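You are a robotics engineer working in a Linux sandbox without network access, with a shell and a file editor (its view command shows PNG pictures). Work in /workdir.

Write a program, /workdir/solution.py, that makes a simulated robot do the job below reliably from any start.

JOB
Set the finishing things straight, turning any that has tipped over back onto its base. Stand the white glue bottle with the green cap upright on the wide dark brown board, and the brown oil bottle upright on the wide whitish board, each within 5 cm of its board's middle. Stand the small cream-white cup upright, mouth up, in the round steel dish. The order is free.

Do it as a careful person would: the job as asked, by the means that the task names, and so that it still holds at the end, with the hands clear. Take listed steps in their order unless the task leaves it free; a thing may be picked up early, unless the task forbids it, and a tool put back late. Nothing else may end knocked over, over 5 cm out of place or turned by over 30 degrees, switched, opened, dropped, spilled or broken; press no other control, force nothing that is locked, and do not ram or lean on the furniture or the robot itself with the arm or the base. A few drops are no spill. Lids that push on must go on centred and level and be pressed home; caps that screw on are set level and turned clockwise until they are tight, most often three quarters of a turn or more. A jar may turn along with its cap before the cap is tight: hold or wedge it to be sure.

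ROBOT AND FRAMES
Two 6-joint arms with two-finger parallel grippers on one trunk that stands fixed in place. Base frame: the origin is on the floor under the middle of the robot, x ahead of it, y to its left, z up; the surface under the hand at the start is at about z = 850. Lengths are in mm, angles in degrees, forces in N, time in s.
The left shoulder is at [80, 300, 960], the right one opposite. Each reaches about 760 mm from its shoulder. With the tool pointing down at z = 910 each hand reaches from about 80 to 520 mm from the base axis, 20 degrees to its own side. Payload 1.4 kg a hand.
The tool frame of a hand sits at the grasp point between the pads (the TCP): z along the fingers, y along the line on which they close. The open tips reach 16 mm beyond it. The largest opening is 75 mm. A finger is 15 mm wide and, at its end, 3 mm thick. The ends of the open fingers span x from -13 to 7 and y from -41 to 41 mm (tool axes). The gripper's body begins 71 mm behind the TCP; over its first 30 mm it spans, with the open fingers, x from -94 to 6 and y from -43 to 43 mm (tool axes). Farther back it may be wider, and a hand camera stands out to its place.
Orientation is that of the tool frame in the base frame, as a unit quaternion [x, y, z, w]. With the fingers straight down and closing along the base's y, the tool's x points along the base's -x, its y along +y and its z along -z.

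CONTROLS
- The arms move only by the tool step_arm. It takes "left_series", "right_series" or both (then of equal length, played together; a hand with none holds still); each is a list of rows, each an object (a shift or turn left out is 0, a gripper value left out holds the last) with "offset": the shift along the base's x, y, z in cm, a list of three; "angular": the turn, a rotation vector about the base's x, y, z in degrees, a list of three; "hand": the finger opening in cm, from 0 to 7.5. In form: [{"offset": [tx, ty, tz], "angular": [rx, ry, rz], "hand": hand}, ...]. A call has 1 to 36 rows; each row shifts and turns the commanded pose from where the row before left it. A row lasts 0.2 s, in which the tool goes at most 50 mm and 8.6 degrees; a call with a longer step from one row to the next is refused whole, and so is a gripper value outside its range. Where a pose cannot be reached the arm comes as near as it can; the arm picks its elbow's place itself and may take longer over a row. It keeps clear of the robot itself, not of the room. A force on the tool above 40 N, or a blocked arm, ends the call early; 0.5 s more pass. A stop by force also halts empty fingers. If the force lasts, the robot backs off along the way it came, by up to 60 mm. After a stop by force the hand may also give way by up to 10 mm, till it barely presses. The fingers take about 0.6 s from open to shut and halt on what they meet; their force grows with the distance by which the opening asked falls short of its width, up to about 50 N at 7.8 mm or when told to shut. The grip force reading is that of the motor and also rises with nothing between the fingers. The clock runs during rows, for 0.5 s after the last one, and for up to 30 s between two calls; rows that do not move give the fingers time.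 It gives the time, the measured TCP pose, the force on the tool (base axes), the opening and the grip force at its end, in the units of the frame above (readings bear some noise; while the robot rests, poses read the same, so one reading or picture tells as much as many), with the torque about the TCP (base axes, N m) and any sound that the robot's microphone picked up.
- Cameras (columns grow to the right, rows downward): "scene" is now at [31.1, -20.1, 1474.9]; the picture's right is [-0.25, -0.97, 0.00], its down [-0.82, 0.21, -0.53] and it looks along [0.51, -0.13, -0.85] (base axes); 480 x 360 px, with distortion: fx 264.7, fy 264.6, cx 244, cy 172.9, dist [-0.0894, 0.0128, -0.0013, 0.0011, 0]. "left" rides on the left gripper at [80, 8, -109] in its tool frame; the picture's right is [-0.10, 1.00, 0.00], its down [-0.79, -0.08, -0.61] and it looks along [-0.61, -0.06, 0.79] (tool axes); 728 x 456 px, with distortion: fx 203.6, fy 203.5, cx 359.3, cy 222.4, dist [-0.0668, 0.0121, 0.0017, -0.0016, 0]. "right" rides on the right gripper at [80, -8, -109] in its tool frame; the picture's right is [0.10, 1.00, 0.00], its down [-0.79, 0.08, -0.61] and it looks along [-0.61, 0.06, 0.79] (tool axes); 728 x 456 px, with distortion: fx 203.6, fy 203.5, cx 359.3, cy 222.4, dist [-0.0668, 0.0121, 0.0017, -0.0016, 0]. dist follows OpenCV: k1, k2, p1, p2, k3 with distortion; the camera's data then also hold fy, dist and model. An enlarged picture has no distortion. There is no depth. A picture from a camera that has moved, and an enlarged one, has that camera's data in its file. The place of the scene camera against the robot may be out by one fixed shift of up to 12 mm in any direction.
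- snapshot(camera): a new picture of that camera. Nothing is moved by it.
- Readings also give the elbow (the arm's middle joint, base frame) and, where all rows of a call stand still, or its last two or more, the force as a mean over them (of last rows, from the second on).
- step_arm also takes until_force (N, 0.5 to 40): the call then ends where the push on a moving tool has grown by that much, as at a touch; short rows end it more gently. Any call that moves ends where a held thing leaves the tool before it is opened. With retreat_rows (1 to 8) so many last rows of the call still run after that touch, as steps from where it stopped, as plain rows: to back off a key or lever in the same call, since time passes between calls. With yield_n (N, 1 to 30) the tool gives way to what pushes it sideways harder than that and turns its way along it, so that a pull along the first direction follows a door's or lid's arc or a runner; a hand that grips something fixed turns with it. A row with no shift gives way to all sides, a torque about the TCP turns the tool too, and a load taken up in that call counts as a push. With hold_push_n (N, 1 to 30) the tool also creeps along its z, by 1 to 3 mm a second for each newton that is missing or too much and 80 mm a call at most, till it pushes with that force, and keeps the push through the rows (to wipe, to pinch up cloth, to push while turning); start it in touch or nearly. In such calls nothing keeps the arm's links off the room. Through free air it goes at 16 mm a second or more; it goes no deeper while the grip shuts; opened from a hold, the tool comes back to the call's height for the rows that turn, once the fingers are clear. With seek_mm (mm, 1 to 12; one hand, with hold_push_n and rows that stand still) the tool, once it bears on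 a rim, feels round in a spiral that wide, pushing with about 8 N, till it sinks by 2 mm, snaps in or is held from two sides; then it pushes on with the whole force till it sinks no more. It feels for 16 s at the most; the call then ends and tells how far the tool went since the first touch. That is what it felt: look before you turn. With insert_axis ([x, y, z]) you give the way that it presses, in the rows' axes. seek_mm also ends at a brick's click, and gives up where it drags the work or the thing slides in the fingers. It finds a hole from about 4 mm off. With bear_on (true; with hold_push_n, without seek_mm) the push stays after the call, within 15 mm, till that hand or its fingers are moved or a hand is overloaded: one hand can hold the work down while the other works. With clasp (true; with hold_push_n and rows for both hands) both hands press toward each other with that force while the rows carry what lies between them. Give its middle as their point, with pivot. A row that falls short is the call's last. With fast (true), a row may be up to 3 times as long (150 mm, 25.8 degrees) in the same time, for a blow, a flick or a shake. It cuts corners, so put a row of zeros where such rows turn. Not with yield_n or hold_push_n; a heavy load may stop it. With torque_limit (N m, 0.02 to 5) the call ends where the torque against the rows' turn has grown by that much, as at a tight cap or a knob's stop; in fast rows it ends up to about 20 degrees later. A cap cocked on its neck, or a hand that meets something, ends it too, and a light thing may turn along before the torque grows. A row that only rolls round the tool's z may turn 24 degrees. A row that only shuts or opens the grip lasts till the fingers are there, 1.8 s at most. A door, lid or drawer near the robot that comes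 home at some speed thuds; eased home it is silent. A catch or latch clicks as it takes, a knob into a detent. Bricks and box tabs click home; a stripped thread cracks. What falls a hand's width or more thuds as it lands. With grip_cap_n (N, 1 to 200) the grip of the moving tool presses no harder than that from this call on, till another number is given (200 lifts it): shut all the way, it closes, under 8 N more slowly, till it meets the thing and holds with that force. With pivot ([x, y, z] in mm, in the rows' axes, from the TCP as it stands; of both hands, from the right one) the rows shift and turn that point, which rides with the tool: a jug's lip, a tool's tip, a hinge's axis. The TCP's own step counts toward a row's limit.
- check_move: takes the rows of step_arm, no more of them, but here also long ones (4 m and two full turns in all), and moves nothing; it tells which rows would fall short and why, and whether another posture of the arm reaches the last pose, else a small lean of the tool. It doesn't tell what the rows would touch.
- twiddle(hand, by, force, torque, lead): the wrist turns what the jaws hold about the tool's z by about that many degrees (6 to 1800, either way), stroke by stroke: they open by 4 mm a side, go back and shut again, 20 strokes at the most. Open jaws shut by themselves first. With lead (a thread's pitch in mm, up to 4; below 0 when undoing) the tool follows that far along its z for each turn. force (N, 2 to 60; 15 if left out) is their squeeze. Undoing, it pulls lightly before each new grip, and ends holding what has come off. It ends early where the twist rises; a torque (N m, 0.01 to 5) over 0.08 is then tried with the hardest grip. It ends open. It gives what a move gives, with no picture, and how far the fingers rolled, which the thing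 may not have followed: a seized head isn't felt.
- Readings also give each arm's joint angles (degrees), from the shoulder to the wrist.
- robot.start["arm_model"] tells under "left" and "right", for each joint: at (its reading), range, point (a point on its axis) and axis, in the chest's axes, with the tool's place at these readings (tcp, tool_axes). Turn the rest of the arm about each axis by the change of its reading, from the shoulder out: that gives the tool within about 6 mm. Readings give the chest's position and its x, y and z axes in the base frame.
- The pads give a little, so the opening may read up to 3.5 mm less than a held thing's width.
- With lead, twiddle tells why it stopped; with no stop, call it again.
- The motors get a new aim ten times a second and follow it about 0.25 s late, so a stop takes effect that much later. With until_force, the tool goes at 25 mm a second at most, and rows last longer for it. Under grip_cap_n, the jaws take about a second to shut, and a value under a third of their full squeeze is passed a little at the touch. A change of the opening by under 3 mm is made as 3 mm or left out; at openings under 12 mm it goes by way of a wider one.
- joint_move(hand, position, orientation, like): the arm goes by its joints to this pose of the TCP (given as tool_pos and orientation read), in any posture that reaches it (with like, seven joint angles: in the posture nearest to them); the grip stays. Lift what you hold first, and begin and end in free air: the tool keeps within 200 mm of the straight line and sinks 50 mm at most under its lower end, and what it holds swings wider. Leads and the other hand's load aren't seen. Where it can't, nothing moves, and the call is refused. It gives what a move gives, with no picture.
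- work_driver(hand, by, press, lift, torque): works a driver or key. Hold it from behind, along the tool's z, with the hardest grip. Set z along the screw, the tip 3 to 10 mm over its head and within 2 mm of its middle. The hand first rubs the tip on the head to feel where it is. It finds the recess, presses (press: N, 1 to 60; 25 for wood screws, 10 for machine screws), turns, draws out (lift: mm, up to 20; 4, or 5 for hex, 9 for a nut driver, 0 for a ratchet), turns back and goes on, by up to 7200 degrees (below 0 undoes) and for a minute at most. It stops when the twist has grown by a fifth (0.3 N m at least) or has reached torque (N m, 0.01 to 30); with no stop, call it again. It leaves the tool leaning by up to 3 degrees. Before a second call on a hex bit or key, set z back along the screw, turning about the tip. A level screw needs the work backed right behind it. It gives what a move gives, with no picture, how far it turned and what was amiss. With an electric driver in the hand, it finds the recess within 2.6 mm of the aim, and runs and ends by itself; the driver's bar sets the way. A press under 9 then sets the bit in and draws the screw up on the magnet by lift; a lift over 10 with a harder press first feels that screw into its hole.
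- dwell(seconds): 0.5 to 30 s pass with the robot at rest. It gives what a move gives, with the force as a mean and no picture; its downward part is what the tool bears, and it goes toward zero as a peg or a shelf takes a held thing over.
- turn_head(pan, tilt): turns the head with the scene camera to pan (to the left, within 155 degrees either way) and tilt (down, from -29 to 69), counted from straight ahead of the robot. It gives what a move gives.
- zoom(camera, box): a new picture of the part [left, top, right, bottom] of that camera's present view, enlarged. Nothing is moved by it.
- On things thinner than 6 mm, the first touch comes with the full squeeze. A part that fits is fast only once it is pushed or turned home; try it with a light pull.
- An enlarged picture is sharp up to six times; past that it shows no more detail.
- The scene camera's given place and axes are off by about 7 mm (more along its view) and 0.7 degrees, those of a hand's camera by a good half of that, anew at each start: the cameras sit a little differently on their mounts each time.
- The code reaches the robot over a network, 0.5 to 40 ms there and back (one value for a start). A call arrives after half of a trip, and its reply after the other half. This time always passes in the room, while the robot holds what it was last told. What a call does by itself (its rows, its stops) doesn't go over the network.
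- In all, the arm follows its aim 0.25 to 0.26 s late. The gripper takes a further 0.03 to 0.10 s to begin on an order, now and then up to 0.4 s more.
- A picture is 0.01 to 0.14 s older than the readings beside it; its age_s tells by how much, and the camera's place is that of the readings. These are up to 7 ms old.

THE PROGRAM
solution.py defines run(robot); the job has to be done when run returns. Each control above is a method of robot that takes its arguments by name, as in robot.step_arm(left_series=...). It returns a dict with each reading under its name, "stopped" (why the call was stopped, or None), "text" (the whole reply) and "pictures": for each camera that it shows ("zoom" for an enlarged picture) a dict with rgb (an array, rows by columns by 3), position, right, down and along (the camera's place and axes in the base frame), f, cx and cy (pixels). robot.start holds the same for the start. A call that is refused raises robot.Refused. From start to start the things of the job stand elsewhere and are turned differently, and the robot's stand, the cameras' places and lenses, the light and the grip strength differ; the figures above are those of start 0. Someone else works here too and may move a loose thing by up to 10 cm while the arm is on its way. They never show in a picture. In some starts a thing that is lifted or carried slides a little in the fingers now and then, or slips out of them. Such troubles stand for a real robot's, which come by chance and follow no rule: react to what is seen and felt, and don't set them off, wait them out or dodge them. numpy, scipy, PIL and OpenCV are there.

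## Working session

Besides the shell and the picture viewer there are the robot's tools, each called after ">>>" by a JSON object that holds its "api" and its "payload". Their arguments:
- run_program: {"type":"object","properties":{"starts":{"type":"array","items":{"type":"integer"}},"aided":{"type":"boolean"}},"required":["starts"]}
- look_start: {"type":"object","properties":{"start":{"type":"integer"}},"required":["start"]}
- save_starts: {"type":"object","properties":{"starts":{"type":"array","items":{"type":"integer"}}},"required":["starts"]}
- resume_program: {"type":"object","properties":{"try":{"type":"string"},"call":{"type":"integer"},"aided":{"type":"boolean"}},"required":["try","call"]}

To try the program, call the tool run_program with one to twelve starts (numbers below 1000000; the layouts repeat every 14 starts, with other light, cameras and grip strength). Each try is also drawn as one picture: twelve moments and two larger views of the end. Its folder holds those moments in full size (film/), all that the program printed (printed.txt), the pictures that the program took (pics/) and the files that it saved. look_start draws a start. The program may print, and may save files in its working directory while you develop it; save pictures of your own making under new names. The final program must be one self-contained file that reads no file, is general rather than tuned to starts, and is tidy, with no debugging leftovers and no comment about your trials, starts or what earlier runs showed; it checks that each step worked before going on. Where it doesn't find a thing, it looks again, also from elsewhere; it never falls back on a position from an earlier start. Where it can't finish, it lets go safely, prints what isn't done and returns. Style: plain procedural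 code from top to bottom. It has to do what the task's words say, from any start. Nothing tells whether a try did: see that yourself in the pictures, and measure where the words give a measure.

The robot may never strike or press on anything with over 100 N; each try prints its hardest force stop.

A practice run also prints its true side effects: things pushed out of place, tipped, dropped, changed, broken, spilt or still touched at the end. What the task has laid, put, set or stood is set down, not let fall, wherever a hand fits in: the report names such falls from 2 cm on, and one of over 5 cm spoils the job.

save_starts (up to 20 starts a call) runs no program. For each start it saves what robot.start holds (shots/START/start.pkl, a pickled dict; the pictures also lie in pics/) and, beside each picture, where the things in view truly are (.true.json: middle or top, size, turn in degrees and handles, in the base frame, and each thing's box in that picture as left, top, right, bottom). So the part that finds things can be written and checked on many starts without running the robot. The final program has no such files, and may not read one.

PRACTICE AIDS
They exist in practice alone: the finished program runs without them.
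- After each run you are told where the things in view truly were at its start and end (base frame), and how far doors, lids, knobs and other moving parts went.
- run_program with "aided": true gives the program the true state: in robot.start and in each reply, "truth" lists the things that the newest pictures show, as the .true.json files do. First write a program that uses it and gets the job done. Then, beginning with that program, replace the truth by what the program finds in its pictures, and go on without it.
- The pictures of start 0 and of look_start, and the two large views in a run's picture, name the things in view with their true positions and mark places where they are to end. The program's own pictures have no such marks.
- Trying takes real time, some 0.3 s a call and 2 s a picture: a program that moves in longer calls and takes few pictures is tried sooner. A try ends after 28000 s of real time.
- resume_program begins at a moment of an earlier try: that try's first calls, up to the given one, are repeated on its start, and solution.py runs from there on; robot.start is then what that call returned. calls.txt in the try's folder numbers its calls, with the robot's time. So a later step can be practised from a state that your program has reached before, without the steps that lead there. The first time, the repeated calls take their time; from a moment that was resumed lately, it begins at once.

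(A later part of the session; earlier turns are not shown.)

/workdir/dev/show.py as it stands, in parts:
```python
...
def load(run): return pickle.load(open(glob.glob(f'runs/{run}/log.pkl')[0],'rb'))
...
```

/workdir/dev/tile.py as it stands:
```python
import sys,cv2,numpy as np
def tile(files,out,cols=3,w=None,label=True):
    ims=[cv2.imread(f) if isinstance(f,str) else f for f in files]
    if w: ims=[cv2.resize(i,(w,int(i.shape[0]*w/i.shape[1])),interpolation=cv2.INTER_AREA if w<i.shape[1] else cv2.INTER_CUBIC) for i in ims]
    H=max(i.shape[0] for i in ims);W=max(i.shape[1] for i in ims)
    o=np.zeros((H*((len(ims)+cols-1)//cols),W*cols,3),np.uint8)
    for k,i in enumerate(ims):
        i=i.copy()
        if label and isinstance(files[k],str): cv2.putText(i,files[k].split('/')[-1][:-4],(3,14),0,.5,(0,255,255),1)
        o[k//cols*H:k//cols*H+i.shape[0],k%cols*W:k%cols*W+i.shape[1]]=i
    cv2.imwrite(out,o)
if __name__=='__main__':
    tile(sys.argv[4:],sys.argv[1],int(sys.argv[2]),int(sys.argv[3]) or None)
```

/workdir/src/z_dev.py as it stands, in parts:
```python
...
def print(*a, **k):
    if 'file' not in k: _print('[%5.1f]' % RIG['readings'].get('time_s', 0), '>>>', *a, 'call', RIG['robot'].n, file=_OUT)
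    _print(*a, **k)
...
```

```bash
cd /workdir && cat src/e_planning.py
```

```text
# ---------------------------------------------------------------- planning

STAND_OFF = 65  # how far from a grip the hand waits and looks
OPENINGS = {"oil bottle": 75, "glue bottle": 75, "cup": 36}
SPINS = turn(2, np.arange(0, 360, 7.5))


def bottle_grips(heights):
    """Grips across a bottle's body, as (cost, tool pose in the bottle's frame)."""
    return [(abs(lean - 15) / 30 + abs(height - heights[0]) / 20 + roll / 90,
             (np.array([5.0, 0, height]), turn(1, 90 + lean) @ turn(2, roll)))
            for height in heights for lean in (-10, 0, 6, 12, 18, 24) for roll in (0, 180)]


def cup_grips():
    """Pinches of the cup's wall, leaning along the rim, as (cost, tool pose in the cup's frame)."""
    return [(abs(lean - 15) ** 2 / 1200,
             (np.array([0.0, 40.5 * side, 34]), turn(0, -11 * side) @ turn(1, 180 - lean)))
            for lean in range(-45, 61, 15) for side in (1, -1)]


GRIPS = {"oil bottle": bottle_grips((100, 88, 110)), "glue bottle": bottle_grips((86, 96, 72, 56)), "cup": cup_grips()}


def obstacles(things, without=None):
    points = [carry(pose, SHAPES[name]["skin"]) for name, pose in things.items() if name != without]
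    return cKDTree(np.concatenate(points + [np.zeros((1, 3))]))


def clearance(room, centres, radii):
    """How far each ball is from the bench and the things on it, up to about 40 mm."""
    distances = np.empty(centres.shape[:-1])
    for size in (radii <= 15, radii > 15):
        distances[..., size] = room.query(centres[..., size, :], eps=0.1, distance_upper_bound=radii[size].max(initial=0) + 40)[0]
    return np.minimum(np.minimum(distances, centres[..., 2] - BENCH) - radii, 40)


def load_balls(name, held):
    """Balls in the tool frame that cover a thing held in this pose."""
    skin = SHAPES[name]["skin"]
    points = carry(held, skin[np.unique(np.round(skin / 25), axis=0, return_index=True)[1]])
    return np.column_stack([points, np.full(len(points), 4)])


def way_out(name, thing, tool):
    """The direction in which the open fingers leave a thing: out of the cup's mouth, or straight back."""
    return thing[1][..., 2] if name == "cup" else -tool[1][..., 2]


def grip_costs(hand, name, grips, pose, room):
    """For each grip, spun about the thing's axis in each way: its cost, and the thing's pose so spun."""
    shape = (len(grips), len(SPINS))
    spun = np.broadcast_to(pose[0], shape + (3,)), np.broadcast_to(pose[1] @ SPINS, shape + (3, 3))
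    tools = compose(spun, tuple(np.array(part)[:, None] for part in zip(*grips)))
    outward = way_out(name, spun, tools)
    stages = [tools, shifted(tools, STAND_OFF / 2 * outward), shifted(tools, STAND_OFF * outward), shifted(tools, 30 * UP)]
    joints = np.stack([inverse(hand, stage) for stage in stages], 2)
    spare = slack(joints).min(-1)
    reached = spare > 2
    gaps = clearance(room, *arm_balls(hand, joints[reached][:, :3], hand_balls(OPENINGS[name]))).min(1)
    crowding = (np.maximum(1 - gaps / 25, 0) ** 2).sum(-1) + np.where(gaps.min(-1) < 2, np.inf, 0)
    costs = np.full(shape, np.inf)
    costs[reached] = crowding + 3 * np.maximum(1 - spare[reached] / 14, 0) ** 2
    return costs + (joints[:, :, 0, 4] / 70) ** 2 + (joints[:, :, 0, 5] / 150) ** 2, spun


def goal_places(things, name):
    """Upright poses on a thing's board or in its dish, as (cost, pose)."""
    support = things[JOBS[name]]
    top = SUPPORTS[JOBS[name]][2] + BENCH
    offsets = [(x, y) for x in (-30, -20, -10, 0, 10, 20, 30) for y in (-16, -8, 0, 8, 16)]
    return [((x / 22) ** 2 + (y / 12) ** 2, (np.append((support[0] + support[1] @ [x, y, 0])[:2], top), np.eye(3)))
            for x, y in offsets if np.hypot(x, y) < (11 if name == "cup" else 32)]


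def spare_places(things, name):
    """Poses on bare bench, near a thing, where it can be set down to be gripped anew, as (cost, pose)."""
    others = obstacles(things, name)
    front = min(middle_of(other, pose)[0] for other, pose in things.items()) - 40
    spots = lattice(np.arange(max(front, 330), 600, 25), range(-420, 421, 25))
    spots = spots[np.argsort(length(spots - things[name][0]))]
    rotations = [np.eye(3)] + ([] if name == "cup" else list(turn(2, [-50, 0, 50]) @ turn(1, 90)))
    places = []
    for rotation in rotations:
        poses = rested({}, name, spots, rotation)
        gaps = others.query(carry(poses, SHAPES[name]["skin"][:80]))[0].min(1)
        places += [(length(poses[0][i] - things[name][0]) / 150 + max(60 - gaps[i], 0) / 15, pick(poses, i))
                   for i in np.flatnonzero(gaps > 25)[:40:3]]
    return places


def least_costs(name, places, room):
    """The least cost of having a thing at each place, by hand and by grip."""
    grips = [grip for _, grip in GRIPS[name]]
    return np.array([[cost + grip_costs(hand, name, grips, pose, room)[0].min(1) for hand in SIDE] for cost, pose in places])


def plan_transfer(things, name):
    """The hand, the tool pose for the grip, and a spare place if the goal needs a second grip."""
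    room = obstacles(things, name)
    own = np.array([cost for cost, _ in GRIPS[name]])
    at_start = least_costs(name, [(0, things[name])], room)[0] + own
    at_goal = least_costs(name, goal_places(things, name), room).min(0)
    totals, spare = at_start + at_goal, None
    if totals.min() > 9:
        places = spare_places(things, name)
        at_spare = least_costs(name, places, room).reshape((-1,) + at_start.shape)
        detours = 3 + at_start + at_spare + (at_spare + at_goal + own).min((1, 2), keepdims=True)
        if detours.min(initial=np.inf) < totals.min():
            best = detours.min((1, 2)).argmin()
            totals, spare = detours[best], places[best]
    if np.isinf(totals.min()):
        raise RuntimeError(f"no grip on the {name} leads to its place")
    side, style = np.unravel_index(totals.argmin(), totals.shape)
    hand, grip = list(SIDE)[side], GRIPS[name][style][1]
    costs, spun = grip_costs(hand, name, [grip], things[name], room)
    return hand, grip, pick(spun, (0, costs.argmin())), spare


def plan_placing(hand, name, held, places, room):
    """The best of these places for a thing that is held so, spun as suits the arm; None if none is in reach."""
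    options = []
    for cost, pose in places:
        costs, spun = grip_costs(hand, name, [invert(held)], pose, room)
        options.append((cost + costs.min(), pick(spun, (0, costs.argmin()))))
    cost, pose = min(options, key=lambda option: option[0], default=(np.inf, None))
    return pose if np.isfinite(cost) else None


def plan_path(hand, target, room, load=np.empty((0, 4))):
    """A short, smooth path of joint angles to the target that keeps clear, and its least clearance."""
    start, end = inverse(hand, tool_pose(hand)), inverse(hand, target)
    balls = np.vstack([load, hand_balls(reading(hand, "opening"))])

    def paths(bends, count):
        shares = np.linspace(0, 1, count)[:, None]
        return start + shares * (end - start) + np.sin(np.pi * shares * [1, 2, 3]) @ bends

    def costs(bends):
        joints = paths(bends, 22)
        centres, radii = arm_balls(hand, joints, balls)
        strides = (length(np.diff(centres, axis=1)) ** 2).mean(-1).sum(-1)
        crowding = (np.maximum(32 - clearance(room, centres, radii).min(-1), 0) ** 2).sum(-1)
        return strides / 20 + crowding + 50 * (np.maximum(3 - slack(joints), 0) ** 2).sum(-1)

    best = mean = np.zeros((3, 6))
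    spread = np.outer([14, 7, 4], np.ones(6)) * min(1, np.abs(end - start).max() / 30)
    for _ in range(16):
        bends = np.concatenate([[best, mean], mean + spread * RANDOM.normal(size=(58, 3, 6))])
        elite = bends[np.argsort(costs(bends))[:10]]
        best, mean, spread = elite[0], elite.mean(0), 0.4 * spread + 0.6 * elite.std(0)
    path = paths(best, 150)
    gaps = clearance(room, *arm_balls(hand, path, balls)).min(-1)
    return path, gaps.min() - min(gaps[0], gaps[-1], 12)
```

```bash
cd /workdir && cat src/f_job.py src/z_dev.py dev/lib.py dev/show.py
```

```text
# ---------------------------------------------------------------- the job

def travel(hand, target, room, load=np.empty((0, 4))):
    for _ in range(3):
        path, margin = plan_path(hand, target, room, load)
        if margin > -4:
            follow(hand, path)
            return
    raise RuntimeError(f"no clear way for the {hand} hand")


def parking_pose(hand):
    return np.array([240.0, -500.0 * SIDE[hand], 1010.0]), turn(2, -48 * SIDE[hand]) @ turn(1, 160)


def park(hand, things):
    room = obstacles(things)
    plans = [plan_path(hand, parking_pose(hand), room)]
    while plans[-1][1] < -4 and len(plans) < 3:
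        plans.append(plan_path(hand, parking_pose(hand), room))
    follow(hand, max(plans, key=lambda plan: plan[1])[0])


def take(hand, things, name, grip, pose):
    """Close in on a thing by the hand camera and grip it; gives its pose in the tool frame."""
    set_fingers(hand, OPENINGS[name])
    tool = compose(pose, grip)
    travel(hand, shifted(tool, STAND_OFF * way_out(name, pose, tool)), obstacles(things))
    planned = middle_of(name, pose)
    look_over(things, SEARCH_ORDER)
    if name not in things or length(middle_of(name, things[name]) - planned) > 15:
        raise RuntimeError(f"the {name} has been moved")
    for distance, shifts, turns, tries in ((STAND_OFF, 12, 5, 40), (32, 5, 3, 10), (0, 3, 2, 6)):
        seen = sight(hand, name, compose(invert(tool_pose(hand)), pose), shifts, turns, tries)
        if seen is None:
            raise RuntimeError(f"the {hand} hand's camera doesn't see the {name}")
        pose = compose(tool_pose(hand), seen)
        tool = compose(pose, grip)
        target = shifted(tool, distance * way_out(name, pose, tool))
        glide(hand, target)
        settle(hand, target)
    correction = (middle_of(name, pose) - planned) * [1, 1, 0] / 2
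    RIG["head shift"] = RIG["head shift"] + correction
    things.update({other: shifted(things[other], correction) for other in things})
    set_fingers(hand, 0)
    RIG["holding"] = True
    return check_hold(hand, name, compose(invert(tool_pose(hand)), pose))


def check_hold(hand, name, held):
    """Measure how a thing sits in the fingers now."""
    seen = sight(hand, name, held, (10, 2, 10), (3, 10, 3), 30)
    if seen is None or (name != "cup" and reading(hand, "opening") < 15):
        raise RuntimeError(f"the {name} is not in the {hand} hand")
    return seen


def lift(hand, name, held, room):
    """Raise a thing a little, edging away from what stands next to it."""
    tool = tool_pose(hand)
    balls = np.vstack([load_balls(name, held), hand_balls(reading(hand, "opening"))])
    shifts = np.array([[x, y, 35.0] for x in (0, -12, 12) for y in (0, -12, 12)])
    joints = inverse(hand, (tool[0] + shifts[:, None] * np.array([[0.5], [1]]), tool[1]))
    gaps = clearance(room, *arm_balls(hand, joints, balls)).min(-1).sum(-1)
    merit = gaps - 0.2 * length(shifts[:, :2]) + 5 * np.minimum(slack(joints).min(-1) - 2, 0)
    target = shifted(tool, shifts[merit.argmax()])
    glide(hand, target, 6)
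    settle(hand, target, 5)


def bring(hand, things, name, held, spare):
    """Carry a thing to just above its place, looking again at the hold and the place on arrival."""
    for _ in range(5):
        room = obstacles(things, name)
        if JOBS[name] not in things:
            spare = spare or spare_places(things, name)[0]
        pose = plan_placing(hand, name, held, [spare] if spare else goal_places(things, name), room)
        if pose is None:
            pose = plan_placing(hand, name, held, spare_places(things, name), room)
            spare = 0, pose
        if pose is None:
            raise RuntimeError(f"the {name} can't be set down as it is held")
        above = shifted(compose(pose, invert(held)), 30 * UP)
        now = compose(tool_pose(hand), held)
        if length(now[0] - pose[0] - 30 * UP) < 12 and angle(now[1][:, 2], pose[1][:, 2]) < 5:
            return held, pose
        travel(hand, above, room, load_balls(name, held))
        settle(hand, above, 3)
        held = check_hold(hand, name, held)
        things[name] = compose(tool_pose(hand), held)
        look_over(things, [other for other in SEARCH_ORDER if other != name])
    raise RuntimeError(f"the {name} doesn't stay over its place")


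def lower(hand, target):
    """Go down in small steps until the held thing rests, which shows as the hand lagging behind its orders."""
    glide(hand, shifted(target, 14 * UP), 5)
    lags = [0.0]
    for _ in range(16):
        height = tool_pose(hand)[0][2]
        play(hand, [row(-3 * UP)])
        lags.append(lags[-1] + 3 - (height - tool_pose(hand)[0][2]))
        if lags[-1] - min(lags[-5:]) > 7:
            play(hand, [row(2 * UP)] * 2)
            return
    raise RuntimeError("nothing was felt under the held thing")


def let_go(hand, things, name, held):
    """Open the fingers, centre them round the thing and draw them away."""
    set_fingers(hand, 24 if name == "cup" else 75)
    RIG["holding"] = False
    seen = sight(hand, name, held, 4, 4, 12) or held
    tool = tool_pose(hand)
    things[name] = compose(tool, seen)
    if name != "cup":
        at_fingers = seen[0] - seen[1][:, 2] * (seen[0] @ seen[1][:, 2])
        tool = shifted(tool, tool[1][:, 1] * np.clip(at_fingers[1], -6, 6))
        settle(hand, tool)
    glide(hand, shifted(tool, STAND_OFF * way_out(name, things[name], tool)), 6)


def transfer(things, name):
    """Move a thing to its place, or to a spare place from which it can be gripped better."""
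    hand, grip, pose, spare = plan_transfer(things, name)
    RIG["holding"] = False
    try:
        held = take(hand, things, name, grip, pose)
        lift(hand, name, held, obstacles(things, name))
        held, pose = bring(hand, things, name, check_hold(hand, name, held), spare)
        lower(hand, compose(pose, invert(held)))
        let_go(hand, things, name, held)
    except RuntimeError as trouble:
        print(f"{name}: {trouble}")
        set_fingers(hand, OPENINGS[name])
        tool = tool_pose(hand)
        glide(hand, shifted(tool, -40 * tool[1][:, 2]))
    park(hand, things)
    things.pop(name, None)


def stands_right(things, name):
    if name not in things or JOBS[name] not in things:
        return False
    offset = length((things[name][0] - things[JOBS[name]][0])[:2])
    return tilt_of(things[name]) < 8 and offset < (28 if name == "cup" else 43)


def run(robot):
    RIG.update({"robot": robot, "readings": robot.start, "head shift": np.zeros(3)})
    for hand in SIDE:
        glide(hand, shifted(tool_pose(hand), 100 * UP), 20)
        follow(hand, np.linspace(inverse(hand, tool_pose(hand)), inverse(hand, parking_pose(hand)), 100))
        set_fingers(hand, 75)
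        gauge_hand_camera(hand)
    aim_head(0, 50)
    things = {}
    survey(things)
    gauge_head_height(things)
    tries = dict.fromkeys(JOBS, 0)
    while True:
        open_jobs = [name for name in JOBS if not stands_right(things, name)]
        doable = [name for name in open_jobs if name in things and JOBS[name] in things and tries[name] < 3]
        if not doable:
            break
        name = doable[0]
        tries[name] += 1
        try:
            transfer(things, name)
        except RuntimeError as trouble:
            print(f"{name}: {trouble}")
        survey(things)
    for name in open_jobs:
        print(f"Not done: the {name} does not stand on its {JOBS[name]}.")
    if not open_jobs:
        print("Both bottles and the cup stand upright on their places.")


# ================================================================ DEV HARNESS
import pickle as _pk, time as _tm, sys as _sys, traceback as _tb
np.set_printoptions(suppress=True, linewidth=220, precision=1)
_LOG = []
_TR = {}
_TN = {'glue bottle': 'glue bottle', 'oil bottle': 'oil bottle', 'oil dish': 'cup', 'steel parts dish': 'steel dish', 'duct tape': 'tape roll',
       'walnut board': 'dark board', 'ash board': 'pale board', 'tape measure': 'tape measure', 'rubber stamp': 'stamp'}
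_OUT = open('dev.txt', 'w')
def _p(*a):
    print('[%5.1f]' % RIG['readings'].get('time_s', 0), *a, file=_OUT); _OUT.flush()
def _truth(n):
    t = _TR.get(n)
    return (np.array(t['centre']), t['tilt']) if t else None
class _Proxy:
    def __init__(self, r):
        self._r = r; self.start = r.start; self.Refused = r.Refused; self.n = 0
    def __getattr__(self, k):
        f = getattr(self._r, k)
        def call(**kw):
            r = f(**kw); self.n += 1
            for t in r.get('truth') or []:
                if t['name'] in _TN and 'centre' in t: _TR[_TN[t['name']]] = t
            if k == 'step_arm' and (r['stopped'] or 'reach' in r['text'] or 'sound' in r['text'].lower()):
                _p('  !! call', self.n, r['stopped'], '|', ' '.join(l for l in r['text'].split('\n') if not l.startswith(('left_', 'right_', 'chest', 'head', 'time')))[:300])
            return r
        return call
def _wrap(name, after, before=None):
    f = globals()[name]
    def g(*a, **k):
        t = _tm.process_time()
        b = before(*a, **k) if before else None
        r = f(*a, **k)
        after(r, _tm.process_time() - t, b, *a, **k)
        return r
    globals()[name] = g
_last = {}
def _slim(c): return {k: v for k, v in c.items() if k not in ('tones', 'votes', 'clear')} | {'clear8': (c['clear'] > 0)}
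_wrap('hand_view', lambda r, t, b, *a: _last.update(hand=r))
_wrap('head_view', lambda r, t, b, *a: _last.update(head=r))
def _a_sight(r, t, b, hand, name, expected, *a):
    c = _last['hand']; tool = tool_pose(hand)
    sc = fit(c, SHAPES[name], r, 1, 1, (1.2,))[1] if r is not None else -1
    _LOG.append(('sight', dict(call=RIG['robot'].n, pic=_slim(c), name=name, expected=expected, seen=r, tool=tool, args=a, hand=hand, opening=reading(hand, 'opening'), truth=_truth(name))))
    if r is None: _p('  sight #%d' % (len(_LOG) - 1), name, 'NONE'); return
    w = compose(tool, r); tr = _truth(name)
    _p('  sight #%d' % (len(_LOG) - 1), name, 'sc %.2f' % sc, 'd', middle_of(name, r) - middle_of(name, expected), 'rot', twist(expected[1], r[1]), 'world', middle_of(name, w), 'tilt %.1f' % tilt_of(w),
       ('err %s ttilt %s' % (middle_of(name, w) - tr[0], tr[1])) if tr else '', 'open %.1f' % reading(hand, 'opening'))
_wrap('sight', _a_sight)
def _a_cand(r, t, b, picture, things, name, spots):
    far = [x for x in r if length(middle_of(name, x[1]) - middle_of(name, r[0][1])) > 40]
    _p('  search', name, '%.2f' % r[0][0], 'next %.2f' % (far[0][0] if far else -1), middle_of(name, r[0][1]), 'tilt %.0f' % tilt_of(r[0][1]), '%.1fs' % t)
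_wrap('candidates', _a_cand)
def _a_measure(r, t, b, things, name, guesses):
    tr = _truth(name)
    _LOG.append(('measure', dict(call=RIG['robot'].n, pic=_slim(_last['head']), name=name, seen=r, guesses=guesses, things=dict(things))))
    _p('  measure #%d' % (len(_LOG) - 1), name, middle_of(name, r), 'axis', np.round(r[1][:, 2], 2).tolist(), ('err %s ttilt %s' % (middle_of(name, r) - tr[0], tr[1])) if tr else '')
_wrap('measure', _a_measure)
def _a_weigh(r, t, b, picture): _last.update(wide=picture)
_wrap('weigh_paints', _a_weigh)
def _a_look(r, t, b, things, names):
    _LOG.append(('look', dict(call=RIG['robot'].n, pic=_slim(_last['wide']), before=b, things=dict(things), names=list(names), truth=dict(_TR))))
    _p('look #%d' % (len(_LOG) - 1), 'missing', [n for n in names if n not in things], '%.1fs' % t)
_wrap('look_over', _a_look, lambda things, names: dict(things))
_wrap('gauge_head_height', lambda r, t, b, things: _p('head shift', RIG['head shift'], {n[:6]: (middle_of(n, p) - _truth(n)[0]).round().tolist() for n, p in things.items() if _truth(n)}))
_wrap('gauge_hand_camera', lambda r, t, b, h: _p('mount', h, RIG[h]['position']))
_wrap('plan_transfer', lambda r, t, b, things, name: _p('PLAN', name, r[0], r[1][0], 'lean %.0f' % (angle(r[1][1][:, 2], UP) - 90), 'q', inverse(r[0], compose(r[2], r[1])).round(), 'spare' if r[3] else '', r[3][1][0] if r[3] else '', '%.1fs' % t, 'call', RIG['robot'].n))
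_wrap('plan_placing', lambda r, t, b, hand, name, held, places, room: _p('  placing', None if r is None else (r[0], inverse(hand, compose(r, invert(held))).round()), '%.1fs' % t))
_wrap('plan_path', lambda r, t, b, hand, target, *a: _p('  path to', target[0], 'margin %.0f' % r[1], 'top %.0f' % forward(hand, r[0])[0][0][:, 2].max(), '%.1fs' % t))
_wrap('settle', lambda r, t, b, hand, target, *a: _p('  settle', b, '->', tool_pose(hand)[0] - target[0], twist(target[1], tool_pose(hand)[1]), 'F', reading(hand, 'wrist_force')), lambda hand, target, *a: tool_pose(hand)[0] - target[0])
def _a_play(r, t, b, hand, rows, **k):
    if len(rows) == 1 and 'offset' in rows[0]: _last.setdefault('steps', []).append('%.1f/%.0f' % (b - tool_pose(hand)[0][2], reading(hand, 'wrist_force')[2]))
_wrap('play', _a_play, lambda hand, rows, **k: tool_pose(hand)[0][2])
def _a_lower(r, t, b, hand, target, *a): _p('  lowered to', tool_pose(hand)[0] - target[0], ' '.join(_last.pop('steps', [])))
_wrap('lower', _a_lower)
_print = print
def print(*a, **k):
    if 'file' not in k: _print('[%5.1f]' % RIG['readings'].get('time_s', 0), '>>>', *a, 'call', RIG['robot'].n, file=_OUT)
    _print(*a, **k)
_run = run
def run(robot):
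    t = _tm.process_time()
    try:
        _run(_Proxy(robot))
    except Exception:
        _print(_tb.format_exc(), file=_OUT); _print(_tb.format_exc()[-600:])
    _p('END cpu %.0f' % (_tm.process_time() - t), 'calls', RIG['robot'].n)
    _pk.dump(_LOG, open('log.pkl', 'wb')); _OUT.close()
import sys,glob,pickle,json,time,os
sys.path.insert(0,'/workdir/dev')
for _f in sorted(glob.glob('/workdir/src/[a-y]_*.py')): exec(compile(open(_f).read(),_f,'exec'))
import fit0
from tile import tile
fit0.NAMES.update({'measure':'tape measure','stamp':'rubber stamp'})
KEY={'glue':'glue bottle','oil':'oil bottle','cup':'cup','dish':'steel dish','roll':'tape roll','walnut':'dark board','ash':'pale board','measure':'tape measure','stamp':'stamp'}
def truth_of(s): return {KEY[k]:v for k,v in fit0.true_poses(fit0.layout_truth(s)).items()}
def truth_from(things): return {KEY[k]:v for k,v in fit0.true_poses(things).items()}
def getpic(e): return dict(list(e[2]['pictures'].values())[0])
np.set_printoptions(suppress=True,linewidth=200,precision=1)
def overlay(c,items,scale=2,crop=None,extra=None):
    im=cv2.resize(c['rgb'][:,:,::-1].copy(),None,fx=scale,fy=scale,interpolation=cv2.INTER_CUBIC);allp=[]
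    for sh,pose in items:
        X,_=outline(c,SHAPES[sh] if isinstance(sh,str) else sh,pose);uv=project(c,X)
        ok=in_view(c,X,uv) if 'clear' in c else np.ones(len(X),bool)
        for p,o in zip((uv+.5)*scale-.5,ok): cv2.circle(im,(int(round(p[0])),int(round(p[1]))),1,(0,0,255) if o else (255,128,0),-1)
        allp.append(uv*scale)
    if extra is not None:
        for p in (project(c,extra)+.5)*scale-.5: cv2.circle(im,(int(round(p[0])),int(round(p[1]))),2,(0,255,0),-1)
    if crop is not None:
        if np.isscalar(crop):
            P=np.vstack(allp);a=np.maximum(P.min(0)-crop,0).astype(int);b=(P.max(0)+crop).astype(int)
        else: a,b=np.array(crop).reshape(2,2)*scale
        im=im[a[1]:b[1],a[0]:b[0]]
    return im
from lib import *
def load(run): return pickle.load(open(glob.glob(f'runs/{run}/log.pkl')[0],'rb'))
def pic(e):
    c=prepare(dict(e['pic']));c['clear']=np.where(c['clear8'],2000,0).astype(np.float32);return c
def draw(k,e,i,size=(480,360)):
    c=pic(e)
    if k=='sight':
        im=overlay(c,[(e['name'],e['seen'] if e['seen'] is not None else e['expected'])],2,crop=[160,20,560,320])
    elif k=='measure': im=overlay(c,[(e['name'],e['seen'])],2)
    else: im=overlay(c,list(e['things'].items()),2)
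    im=cv2.resize(im,size,interpolation=cv2.INTER_AREA);cv2.putText(im,f'#{i}'+(' NONE' if k=='sight' and e['seen'] is None else ''),(3,16),0,.6,(0,255,255),2);return im
if __name__=='__main__':
    if os.path.exists('dev/t.png'): os.remove('dev/t.png')
    ims=[];cols=int(os.environ.get('COLS',3));w=int(os.environ.get('W',480))
    for a in sys.argv[1:]:
        if not a.isdigit(): L=load(a)
        else: ims.append(draw(*L[int(a)],a,(w,w*3//4)))
    tile(ims,'dev/t.png',cols)
```

```bash
cd /workdir && ls runs && cat runs/005_start0/dev.txt | cut -c1-260 | head -150
```

```text
002_start0
003_start0
003_start3
003_start7
004_start14
004_start15
004_start16
004_start20
004_start24
005_start0
005_start2
[  7.2] mount right [  79.7   -6.  -114.4]
[ 14.5] mount left [  86.7    6.8 -111.7]
[ 15.9]   search oil bottle 1.11 next 0.61 [538.8 113.1 945.8] tilt 0 1.2s
[ 15.9]   measure #0 oil bottle [539.5 112.7 945.8] axis [0.0, 0.0, 1.0] err [25.5  7.7  1.8] ttilt 0
[ 15.9]   search glue bottle 1.68 next 0.69 [ 364. -281.  880.] tilt 90 1.2s
[ 15.9]   measure #1 glue bottle [ 362.8 -282.9  880.1] axis [-0.31, -0.95, 0.0] err [ 15.8 -10.9   0.1] ttilt 90
[ 15.9]   search cup 1.30 next 0.89 [439.8 -20.4 892.1] tilt 49 1.6s
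[ 15.9]   measure #2 cup [433.4 -28.2 885.5] axis [-0.35, 0.16, 0.92] err [10.4 -5.2 -5.5] ttilt 46
[ 15.9]   search steel dish 1.04 next 0.27 [ 537.8 -389.2  871. ] tilt 0 0.2s
[ 15.9]   measure #3 steel dish [ 534.5 -387.8  871. ] axis [-0.0, 0.0, 1.0] err [ 21.5 -10.8   0. ] ttilt 0
[ 15.9]   search dark board 1.25 next 0.99 [743.7 -89.2 861. ] tilt 0 0.8s
[ 15.9]   measure #4 dark board [740.6 -89.3 861.4] axis [-0.0, 0.0, 1.0] err [26.6  1.7  0.4] ttilt 0
[ 15.9]   search pale board 1.39 next 0.99 [616.6 241.3 860. ] tilt 0 0.9s
[ 15.9]   measure #5 pale board [615.1 239.9 860.2] axis [-0.0, -0.01, 1.0] err [19.1 10.9  0.2] ttilt 0
[ 15.9]   search tape roll 1.18 next 0.33 [538.6  -6.3 874. ] tilt 0 0.3s
[ 15.9]   measure #6 tape roll [539.1  -5.5 874.1] axis [-0.0, -0.0, 1.0] err [22.1  4.5  0.1] ttilt 0
[ 15.9]   search tape measure 0.99 next 0.59 [ 469.2 -161.3  883. ] tilt 0 1.1s
[ 15.9]   measure #7 tape measure [ 469.2 -162.6  883. ] axis [-0.0, 0.0, 1.0] err [19.2 -2.6 -0. ] ttilt 1
[ 15.9]   search stamp 0.45 next 0.43 [ 325.7 -156.8  889. ] tilt 0 1.2s
[ 15.9] look #8 missing ['stamp'] 9.2s
[ 15.9] head shift [ -0.   -0.  -19.3] {'oil bo': [8.0, 4.0, 2.0], 'glue b': [6.0, -2.0, 0.0], 'cup': [-2.0, -4.0, -6.0], 'steel ': [6.0, 1.0, 0.0], 'dark b': [5.0, 4.0, 0.0], 'pale b': [2.0, 3.0, 0.0], 'tape r': [6.0, 5.0, 0.0], 'tape m': [6.0, 3.0, -0.0]}
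[ 15.9] PLAN oil bottle left [  5.   0. 100.] lean 18 q [-24.  15. 125. -32.  -5.  -2.]   0.5s call 21
[ 26.9]   path to [468.1 127.2 970.1] margin 13 top 1013 0.4s
[ 33.6]   search dark board 1.48 next 0.95 [725.1 -86.4 861. ] tilt 0 0.8s
[ 33.6]   measure #9 dark board [723.9 -88.5 861.2] axis [-0.01, 0.0, 1.0] err [9.9 2.5 0.2] ttilt 0
[ 33.6]   search tape measure 0.83 next 0.57 [ 455.2 -155.   883. ] tilt 0 1.0s
[ 33.6]   measure #10 tape measure [ 456.  -158.9  883. ] axis [-0.0, -0.0, 1.0] err [6.  1.1 0. ] ttilt 1
[ 33.6]   search stamp 0.55 next 0.50 [825.9  77.6 889. ] tilt 0 1.2s
[ 33.6] look #11 missing ['stamp'] 3.3s
[ 33.6]   sight #12 oil bottle sc 0.60 d [-1.8 -8.5 -5.7] rot [ 0.4 -0.2 -1.3] world [514.5 102.3 949.4] tilt 1.6 err [ 0.5 -2.7  5.4] ttilt 0 open 75.0
[ 41.2]   settle [ 2.1  0.1 -2.8] -> [-0.6 -0.1 -0. ] [-0.   0.3 -0. ] F [ 1.8 -0.4 -1.2]
[ 41.2]   sight #13 oil bottle sc 0.63 d [-0.3  0.8 -0.4] rot [ 0.1  0.1 -0.2] world [514.5 103.1 949.9] tilt 1.9 err [ 0.5 -1.9  5.9] ttilt 0 open 75.0
[ 43.9]   settle [-4.3  0.1  0.7] -> [0.2 0.9 0.1] [-0.2 -0.1  0. ] F [-3.3  0.9  0.5]
[ 43.9]   sight #14 oil bottle sc 0.58 d [0.4 0.9 0.4] rot [-0.   0.   0.1] world [515.1 103.9 949.3] tilt 1.8 err [ 1.1 -1.1  5.3] ttilt 0 open 75.0
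[ 47.3]   settle [ 0.8 -1.5  3.2] -> [ 0.3 -1.   0.6] [ 0.1  0.1 -0.3] F [-3.3  2.4  2. ]
[ 50.3]   sight #15 oil bottle sc 0.45 d [ 0.1 -0.  -0. ] rot [-0.  -1.9  0. ] world [515.  103.9 949.2] tilt 2.7 err [ 1.  -1.1  5.2] ttilt 0 open 61.4
[ 52.7] >>> oil bottle: the left hand is 33 mm off its aim call 41
[ 56.0]   path to [ 240.  500. 1010.] margin 0 top 1013 0.3s
[ 63.8]   search oil bottle 1.10 next 0.66 [510.  121.3 945.7] tilt 0 1.2s
[ 63.8]   measure #16 oil bottle [508.8 120.2 945.8] axis [-0.0, 0.0, 1.0] err [0.8 1.2 1.8] ttilt 0
[ 63.8]   search pale board 1.46 next 0.81 [599.7 231.  860. ] tilt 0 0.8s
[ 63.8]   measure #17 pale board [598.3 229.4 860.3] axis [-0.01, 0.0, 1.0] err [2.3 0.4 0.3] ttilt 0
[ 63.8]   search stamp 0.52 next 0.43 [822.2  88.4 889. ] tilt 0 1.2s
[ 63.8] look #18 missing ['stamp'] 3.4s
[ 63.8] PLAN oil bottle left [  5.   0. 100.] lean 18 q [-21.  12. 130. -33.   4.   1.]   0.5s call 47
[ 68.9]   path to [457.2 144.1 969.9] margin 13 top 1010 0.4s
[ 75.4]   search stamp 0.55 next 0.50 [822.4  88.8 889. ] tilt 0 1.2s
[ 75.4] look #19 missing ['stamp'] 1.3s
[ 75.4]   sight #20 oil bottle sc 0.62 d [-3.6 -3.1 -0.4] rot [ 0.5  0.1 -1.5] world [508.2 117.  949.3] tilt 1.7 err [ 0.2 -2.   5.3] ttilt 0 open 74.5
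[ 79.1]   settle [-1.3  1.7 -2.8] -> [ 0.5 -0.   1. ] [ 0.1 -0.5 -0. ] F [-2.   1.9 -0.1]
[ 79.1]   sight #21 oil bottle sc 0.62 d [-0.3 -0.8  0.7] rot [ 0.  -0.4 -0.2] world [508.6 116.  949.4] tilt 1.9 err [ 0.6 -3.   5.4] ttilt 0 open 74.5
[ 80.8]   settle [-0.5 -1.  -0.2] -> [-0.5 -1.  -0.2] [-0.2  0.  -0.2] F [-3.2  2.6 -0.1]
[ 80.8]   sight #22 oil bottle sc 0.55 d [ 0.3  0.3 -0.2] rot [-0.   0.4  0.1] world [508.4 116.4 949.2] tilt 1.8 err [ 0.4 -2.6  5.2] ttilt 0 open 74.5
[ 82.4]   settle [-0.   0.2  0.3] -> [-0.   0.2  0.3] [-0.1  0.1 -0.3] F [-3.2  2.   0.6]
[ 85.1]   sight #23 oil bottle sc 0.43 d [0.4 0.1 0.3] rot [-0.1 -0.   0.3] world [508.6 116.4 948.8] tilt 1.4 err [ 0.6 -2.6  4.8] ttilt 0 open 62.3
[ 87.3] >>> oil bottle: the left hand is 31 mm off its aim call 60
[ 90.6]   path to [ 240.  500. 1010.] margin 3 top 1017 0.4s
[ 97.7]   search oil bottle 1.07 next 0.54 [493.8 124.5 945.7] tilt 0 1.3s
[ 97.7]   measure #24 oil bottle [492.9 123.6 945.8] axis [-0.0, 0.0, 1.0] err [ 0.9 -1.4  1.8] ttilt 0
[ 97.7]   search stamp 0.76 next 0.45 [450.5 122.4 889. ] tilt 0 1.2s
[ 97.7]   measure #25 stamp [449.8 121.7 889. ] axis [-0.0, 0.0, 1.0] err [ 2.8 -1.3 -0. ] ttilt 0
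[ 97.7] look #26 missing [] 2.7s
[ 97.7] PLAN oil bottle left [  5.   0. 100.] lean 18 q [-23.   8. 133. -34.  -4.  -1.]   0.6s call 66
[102.2]   path to [439.3 142.6 969.9] margin 13 top 1009 0.5s
[109.2]   search stamp 0.49 next 0.48 [ 317.1 -156.3  889. ] tilt 0 1.2s
[109.2] look #27 missing [] 1.4s
[109.2]   sight #28 oil bottle sc 0.61 d [-4.3 -1.4  0. ] rot [ 0.6 -0.5 -1.7] world [493.8 121.9 949.8] tilt 2.1 err [ 1.8 -3.1  5.8] ttilt 0 open 75.0
[113.0]   settle [ 1.1 -0.6  2.1] -> [ 0.8 -0.7 -0.1] [-0.1 -0.3 -0.1] F [-1.9  0.6 -0.1]
[113.0]   sight #29 oil bottle sc 0.61 d [0.4 1.8 0.3] rot [-0.1 -0.   0.2] world [494.5 123.5 949.3] tilt 1.9 err [ 2.5 -1.5  5.3] ttilt 0 open 75.0
[118.3]   settle [-5.2  1.2 -6.7] -> [ 0.8 -0.1 -0. ] [-0.   0.1 -0.1] F [-0.4  0.3  0.3]
[118.3]   sight #30 oil bottle sc 0.51 d [ 0.6 -1.5 -0.9] rot [ 0.1  0.7 -0.3] world [493.  122.5 949.1] tilt 2.1 err [ 1.  -2.5  5.1] ttilt 0 open 75.0
[123.7]   settle [-2.3  1.4 -1.1] -> [-0.1 -0.  -0.6] [-0.1  0.  -0.1] F [ 0.  -0.2  1.8]
[126.6]   sight #31 oil bottle sc 0.41 d [-0.2  0.1  0.5] rot [-0.1 -0.6  0.4] world [493.6 122.4 949.2] tilt 1.7 err [ 1.6 -1.6  5.2] ttilt 0 open 61.6
[129.0] >>> oil bottle: the left hand is 34 mm off its aim call 87
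[132.3]   path to [ 240.  500. 1010.] margin 0 top 1026 0.4s
[140.0]   search oil bottle 1.01 next 0.49 [484.1 138.3 945.7] tilt 0 1.3s
[140.0]   measure #32 oil bottle [482.9 137.6 945.8] axis [-0.0, 0.01, 1.0] err [-0.1 -2.4  1.8] ttilt 0
[140.0]   search stamp 0.77 next 0.46 [442.9 123.2 889. ] tilt 0 1.3s
[140.0]   measure #33 stamp [442.1 122.3 889. ] axis [-0.0, 0.0, 1.0] err [ 3.1 -1.7 -0. ] ttilt 0
[140.0] look #34 missing [] 2.7s
[140.0] PLAN glue bottle right [ 5.  0. 86.] lean 18 q [-14.   7. 128.  45. -18.  94.]   2.8s call 93
[146.7]   path to [ 342.9 -298.   937. ] margin 15 top 1015 0.5s
[152.4] look #35 missing [] 0.1s
[152.4]   sight #36 glue bottle sc 0.70 d [ 1.9 -3.1  0.8] rot [ 0.6  0.4 -1.9] world [ 346.8 -275.9  879.9] tilt 90.2 err [-0.2 -3.9 -0.1] ttilt 90 open 75.0
[154.0]   settle [ 1.1 -0.7 -0.1] -> [ 1.1 -0.7 -0.1] [ 0.1 -0.1 -0.5] F [-0.8 -1.5  1.5]
[154.0]   sight #37 glue bottle sc 0.70 d [ 0.2 -0.4  0.2] rot [ 0.   0.1 -0.1] world [ 346.6 -275.5  879.7] tilt 90.3 err [-0.4 -3.5 -0.3] ttilt 90 open 75.0
[155.7]   settle [-0.3  0.5 -0.3] -> [-0.3  0.5 -0.3] [ 0.1 -0.   0.1] F [-2.9  0.2  1.5]
[155.7]   sight #38 glue bottle sc 0.66 d [ 0.3 -1.7 -0.7] rot [-0.1 -0.5  0.3] world [ 345.  -275.   880.5] tilt 89.7 err [-2.  -3.   0.5] ttilt 90 open 75.0
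[161.0]   settle [0.8 1.3 2.2] -> [-0.3  0.4 -1. ] [-0.   0.2 -0.1] F [-0.6  0.3 -1.8]
[163.8]   sight #39 glue bottle sc 0.50 d [ 0.3 -0.5 -0.6] rot [ 0.   0.7 -0.1] world [ 344.5 -274.7  881.2] tilt 90.4 err [-2.5 -2.7  1.2] ttilt 90 open 58.2
[166.9]   settle [-2.3 -1.4 -7.5] -> [-0.2 -2.4 -1.6] [-0.8  0.5 -0. ] F [ 0.8  0.4 -3.5]
[166.9]   sight #40 glue bottle sc 0.50 d [-0.  -0.1  0. ] rot [-0.  -0.1  0. ] world [ 344.3 -277.   914.6] tilt 89.4 err [-2.7 -3.   1.6] ttilt 89 open 58.2
[166.9]   placing (array([718.4, -91.4, 872. ]), array([18., 54., 60., -6.,  3.,  1.])) 0.1s
[166.9]   path to [724.5 -89.4 988.1] margin 14 top 1007 2.1s
[183.6]   settle [ -3.6  -1.9 -10.9] -> [-0.6  0.7 -1.6] [-0.2  0.4 -0.1] F [ 2.5  1.6 -5.1]
[183.6]   sight #41 glue bottle sc 0.60 d [ 0.1  0.  -0. ] rot [-0.  1.  0.] world [717.7 -90.7 986.2] tilt 1.4 err [-3.3  3.3 20.2] ttilt 4 open 58.2
[183.6] look #42 missing [] 0.2s
[183.6]   placing (array([718.4, -91.4, 872. ]), array([ 13.,  57.,  55.,  -4., -24.,  -7.])) 0.1s
[194.8]   lowered to [-0.7  1.  18.2] 5.8/-4 0.1/-2 -0.1/-0 3.9/-0 2.2/-1 4.6/0 5.2/-2 0.4/-1 0.4/-0 0.6/1
[196.1]   sight #43 glue bottle sc 0.39 d [4.5 7.6 1.4] rot [ 1.   4.7 -3.3] world [716.2 -82.9 978.5] tilt 2.1 err [-1.8  1.1 22.5] ttilt 0 open 75.0
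[198.1]   settle [ 3.6 -4.8 -0.2] -> [ 0.8 -0.2  0.4] [ 0.1 -0.5  0.3] F [7.4 1.3 0.1]
[201.0]   path to [ 240. -500. 1010.] margin 15 top 1010 0.9s
[209.4]   search glue bottle 1.40 next 0.68 [722.9 -83.6 957.7] tilt 0 1.5s
[209.4]   measure #44 glue bottle [721.2 -84.1 957.8] axis [0.0, 0.0, 1.0] err [ 3.2 -0.1  1.8] ttilt 0
[209.4] look #45 missing [] 1.7s
[209.4] PLAN cup right [  0.  -40.5  34. ] lean 71 q [36. 26. 90. 39.  7. -7.]   0.4s call 139
[214.0]   path to [412.1 -48.3 969.7] margin 25 top 1019 0.7s
[221.5] look #46 missing [] 0.2s
[221.5]   sight #47 cup sc 0.32 d [-6.7  5.9  8.6] rot [-1.8  0.2  0.5] world [419.8 -20.4 879.6] tilt 20.7 err [ -3.2   2.6 -11.4] ttilt 46 open 36.1
[226.0]   settle [-1.4  1.8  0.9] -> [ 0.   0.3 -1.4] [-0.   0.3  0. ] F [-0.1  0.4 -0.3]
[226.0]   sight #48 cup NONE
[226.0] >>> cup: the right hand's camera doesn't see the cup call 148
[228.8]   path to [ 240. -500. 1010.] margin 28 top 1010 0.7s
[236.1]   search cup 1.34 next 0.88 [415.7 -22.3 886.1] tilt 20 1.9s
[236.1]   measure #49 cup [422.1 -22.7 891.9] axis [-0.68, -0.15, 0.72] err [-0.9  0.3  0.9] ttilt 46
[236.1] look #50 missing [] 2.2s
[236.1] PLAN cup right [  0.  -40.5  34. ] lean 71 q [ 34.   9. 130. -15.   3.  -3.]   0.4s call 153
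[239.7]   path to [387.6 -70.  955. ] margin 24 top 1018 0.6s
[246.9] look #51 missing [] 0.2s
[246.9]   sight #52 cup sc 0.62 d [-13.9   5.4  -6.4] rot [-0.3 -5.2 -1. ] world [420.4 -16.2 906.6] tilt 49.2 err [-2.6  6.8 15.6] ttilt 46 open 36.1
[250.4]   settle [-0.1 -1.6 -7.2] -> [-0.3  0.1 -0.1] [-0.1 -0.2 -0.1] F [ 1.5  1.4 -1.1]
[250.4]   sight #53 cup sc 0.60 d [-1.1 -1.6 -0.7] rot [-0.1 -0.1  0. ] world [421.1 -17.5 908. ] tilt 49.2 err [-1.9  5.5 17. ] ttilt 46 open 36.1
[253.0]   settle [-1.1 -1.6  3.1] -> [ 0.2 -0.   1. ] [ 0.4 -0.2  0.2] F [-5.1 -3.4 -1.6]
[253.0]   sight #54 cup sc 0.50 d [1.6 0.2 0.8] rot [-0.   0.3  0.1] world [421.  -17.4 906.2] tilt 48.9 err [-2.   5.6 15.2] ttilt 46 open 36.1
[258.4]   settle [-2.3 -0.8 -1.5] -> [ 0.8  0.3 -0. ] [ 0.1 -0.  -0.1] F [1.5 0.9 1. ]
[260.6]   sight #55 cup sc 0.55 d [ 2.9  0.4 -1.5] rot [-3.4  1.9  1.2] world [418.6 -18.7 904.4] tilt 46.1 err [-2.4  3.3 13.4] ttilt 42 open 5.3
[264.1]   settle [ -3.   -5.  -16.4] -> [-0.4 -0.7 -0.9] [-0.5  0.1 -0.2] F [ 1.1 -0.3 -4.1]
[264.1]   sight #56 cup sc 0.61 d [-0.1 -0.3 -0.4] rot [-0.6 -0.   0.2] world [406.3 -19.9 938.5] tilt 45.7 err [-3.7  5.1 14.5] ttilt 41 open 5.3
[264.1]   placing (array([ 523.1, -375.8,  864. ]), array([-14.,  30.,  85.,  49.,   6.,  46.])) 0.0s
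[264.1]   path to [ 488.2 -391.7  928.6] margin 14 top 994 2.0s
[275.2]   settle [ 1.1  6.5 16.7] -> [-0.1 -0.6  0.7] [-0.3  0.  -0.6] F [-7.4  2.3 -3.8]
[275.2]   sight #57 cup sc 0.67 d [0.1 0.3 0.9] rot [ 0.3  0.4 -0. ] world [ 523.6 -376.7  916.8] tilt 0.5 err [-0.4 -3.7  4.8] ttilt 4 open 5.1
[275.2] look #58 missing [] 0.2s
[275.2]   placing (array([ 523.1, -375.8,  864. ]), array([-14.,  29.,  86.,  48.,   6.,  46.])) 0.0s
[283.3]   lowered to [ 8.4 -1.5  5.3] 1.8/0 2.0/0 4.5/-0 0.8/0 1.1/2 0.7/5 0.2/4
[284.8]   sight #59 cup sc 0.57 d [-3.   3.3 -3.4] rot [-0.6 -2.6 -0.2] world [ 531.4 -376.7  892.7] tilt 3.5 err [-0.6 -3.7  5.7] ttilt 0 open 24.2
[287.9]   path to [ 240. -500. 1010.] margin 16 top 1010 0.8s
[292.9]   search cup 1.17 next 0.99 [ 532.5 -373.7  906.1] tilt 50 1.9s
[292.9]   measure #60 cup [ 527.1 -367.4  895.4] axis [-0.02, 0.01, 1.0] err [-4.9  5.6  8.4] ttilt 0
[292.9] look #61 missing [] 2.2s
[292.9] >>> Not done: the oil bottle does not stand on its pale board. call 193
[292.9] END cpu 54 calls 193
```

View /workdir/start0/pics/000_scene.png

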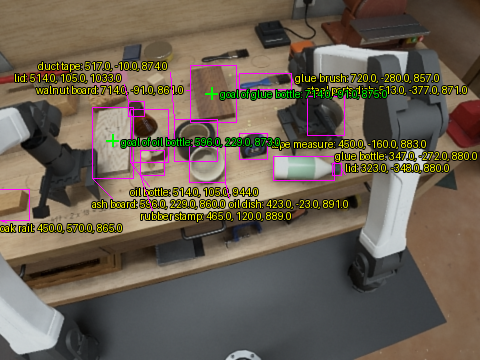

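```bash
cd /workdir && grep -n -B6 -A3 '!!' runs/005_start2/dev.txt | cut -c1-420; ls runs/005_start2; sed -n 36,48p runs/005_start2/calls.txt | cut -c1-330; python - <<'E'
import pickle
s=pickle.load(open('shots/0/start.pkl','rb'))
print(s.keys())
for j in s['arm_model']['right']['joints'] if 'joints' in s['arm_model']['right'] else [s['arm_model']['right']]: print(j)
E
```

```text
44-[ 74.8]   sight #19 oil bottle sc 0.65 d [-1.  -0.5  0. ] rot [ 0.   0.7 -0.1] world [564.2 157.3 920.7] tilt 5.7 err [  8.2   1.3 -23.3] ttilt 0 open 75.0
45-[ 77.5]   settle [-1.1  0.4 -1.9] -> [-0.3 -0.1 -0.8] [0.3 0.1 0.2] F [-4.3  1.7  0. ]
46-[ 77.5]   sight #20 oil bottle sc 0.51 d [-0.8  1.  -2.3] rot [-0.   0.7  0.1] world [562.8 158.7 922.3] tilt 6.4 err [  6.8   2.7 -21.7] ttilt 0 open 75.0
47-[ 78.9]   settle [-0.   0.1  1.2] -> [-0.   0.1  1.2] [-0.2 -0.3 -0.1] F [-7.3  1.7  0.5]
48-[ 81.8]   sight #21 oil bottle sc 0.43 d [-5.6 -0.6  1.8] rot [-0.2 -1.3  0.8] world [566.3 156.8 926.7] tilt 5.6 err [ 10.3   2.8 -17.3] ttilt 1 open 61.5
49-[ 84.2] >>> oil bottle: the left hand is 33 mm off its aim call 59
50:[ 84.2]   !! call 60 None | left hand out of reach, approached as far as the arm can: row 1 (row 1: the arm can't take that pose from this posture; short by 0.0 mm and 5.0 degrees) left joints allow a turn about the tool's z of: [110.0, -120.0]
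51-[ 87.3]   path to [ 240.  500. 1010.] margin 0 top 1011 0.4s
52-[ 95.1]   search oil bottle 1.09 next 0.57 [556.3 160.5 945.7] tilt 0 1.2s
53-[ 95.1]   measure #22 oil bottle [554.7 159.4 945.8] axis [0.0, 0.0, 1.0] err [7.7 1.4 1.8] ttilt 0
calls.txt
dev.txt
film
film.png
log.pkl
pics
printed.txt
solution.py
36 43.7 s step_arm
37 46.6 s step_arm
38 46.6 s snapshot
39 49.1 s step_arm
40 50.6 s step_arm
41 52.1 s step_arm
42 60.2 s step_arm
43 60.9 s step_arm
44 61.0 s zoom
45 62.3 s zoom
46 64.3 s step_arm
47 70.7 s step_arm
48 70.7 s zoom
dict_keys(['stopped', 'text', 'time_s', 'left_tool_pos', 'left_orientation', 'left_wrist_force', 'left_wrist_torque', 'left_opening', 'left_grasp_force', 'left_joint angles', 'left_elbow', 'right_tool_pos', 'right_orientation', 'right_wrist_force', 'right_wrist_torque', 'right_opening', 'right_grasp_force', 'right_joint angles', 'right_elbow', 'chest position', 'chest axes', 'head pan, tilt', 'pictures', 'arm_model'])
{'at': [0.21, 26.62, 0.0, 93.1, 59.77, 89.67, -0.32], 'range': [[-148.0, 173.0], [-88.0, 118.0], [0.0, 0.0], [2.0, 175.0], [-88.0, 88.0], [2.0, 178.0], [-118.0, 118.0]], 'point': [[60.0, -300.0, -40.9], [80.0, -299.9, 0.0], [80.0, -299.9, 0.0], [198.3, -299.5, 236.0], [440.8, -298.6, 166.7], [481.0, -298.4, 93.0], [441.8, -298.4, 57.4]], 'axis': [[0.0, 0.0, 1.0], [-0.0037, 1.0, 0.0], [0.0, 0.0, 0.0], [-0.0037, 1.0, 0.0], [-0.0037, 1.0, 0.0], [-1.0, -0.0037, -0.0089], [0.0089, 0.0058, -0.9999]], 'slides': [False, False, False, False, False, False, False], 'tcp': [398.9, -298.0, -74.0], 'tool_axes': [[-0.9999, -0.0093, -0.0089], [-0.0093, 0.9999, 0.0057], [0.0089, 0.0058, -0.9999]]}
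```

```bash
cd /workdir && cat dev/p8.py; cat dev/exp2.py | head -120
```

```text
from lib import *
for s in [0,1,2,3,4,5,6,7,8,9,10,12][int(sys.argv[1])::2]:
    things=truth_of(s)
    for n in things:
        if n not in JOBS: things[n]=(np.append(things[n][0][:2],850.),things[n][1])
    for name in JOBS:
        t=time.time()
        try: hand,grip,pose,spare=plan_transfer(things,name)
        except RuntimeError as e: print(s,name,e);continue
        room=obstacles(things,name);tool=compose(pose,grip);held=invert(grip)
        pl=plan_placing(hand,name,held,[spare] if spare else goal_places(things,name),room)
        t2=compose(pl,grip)
        c1=grip_costs(hand,name,[grip],pose,room)[0].min();c2=grip_costs(hand,name,[grip],pl,room)[0].min()
        print(s,name[:4],hand[0],grip[0],'lean %.0f'%(angle(grip[1][:,2],UP)-90),'q',inverse(hand,tool).round(0),'->',inverse(hand,t2).round(0),'spare' if spare else '',(pl[0]-things[JOBS[name]][0]).round(0),'c %.1f %.1f'%(c1,c2),'%.1fs'%(time.time()-t))
        things[name]=pl
import pickle,cv2
def project(c,X):
    d=(X-c['position'])@np.array([c['right'],c['down'],c['along']]).T
    z=np.maximum(d[...,2],1e-3);x=d[...,0]/z;y=d[...,1]/z
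    k1,k2,p1,p2,_=c['dist'];r=x*x+y*y;g=1+k1*r+k2*r*r
    return np.stack([c['cx']+c['f']*x*g,c['cy']+c['f']*y*g],-1)
def run(robot):
    log=[]; S={'r':robot.start}; cmd={h:joints(robot.start,h) for h in SIDE}
    def go(h,p,R,tag=''):
        q=ik(h,np.array(p,float),R)
        rows=rows_joint(h,cmd[h],q); cmd[h]=q
        S['r']=robot.step_arm(**{h+'_series':rows})
    def snap(c,tag):
        r=robot.snapshot(camera=c); log.append((tag,{k:v for k,v in S['r'].items() if k!='pictures'},r)); return r['pictures'][c]
    def zoom(c,X,tag):
        uv=project(c,np.array(X,float));a=np.maximum(uv.min(0),0);b=np.minimum(uv.max(0),[480,360])
        r=robot.zoom(camera='scene',box=[*map(float,a),*map(float,b)]); log.append((tag,{k:v for k,v in S['r'].items() if k!='pictures'},r))
    for h in SIDE:
        p,R=pose(S['r'],h); go(h,p+[0,0,100],R,'up')
        go(h,[240,-500*SIDE[h],1010],tool(-48*SIDE[h],70),'park')
    area=lambda y0,y1:[[x,y,z] for x in(330,800) for y in (y0,y1) for z in (850,930)]
    for pan,tilt in[(-22,56),(22,56),(0,34),(0,50)]:
        S['r']=robot.turn_head(pan=pan,tilt=tilt)
        c=snap('scene',f'scene{pan}_{tilt}')
        zoom(c,area(-400,30),f'R{pan}_{tilt}');zoom(c,area(-30,400),f'L{pan}_{tilt}')
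    zoom(c,area(-480,480),'wide')
    pickle.dump(log,open('log.pkl','wb'))
```

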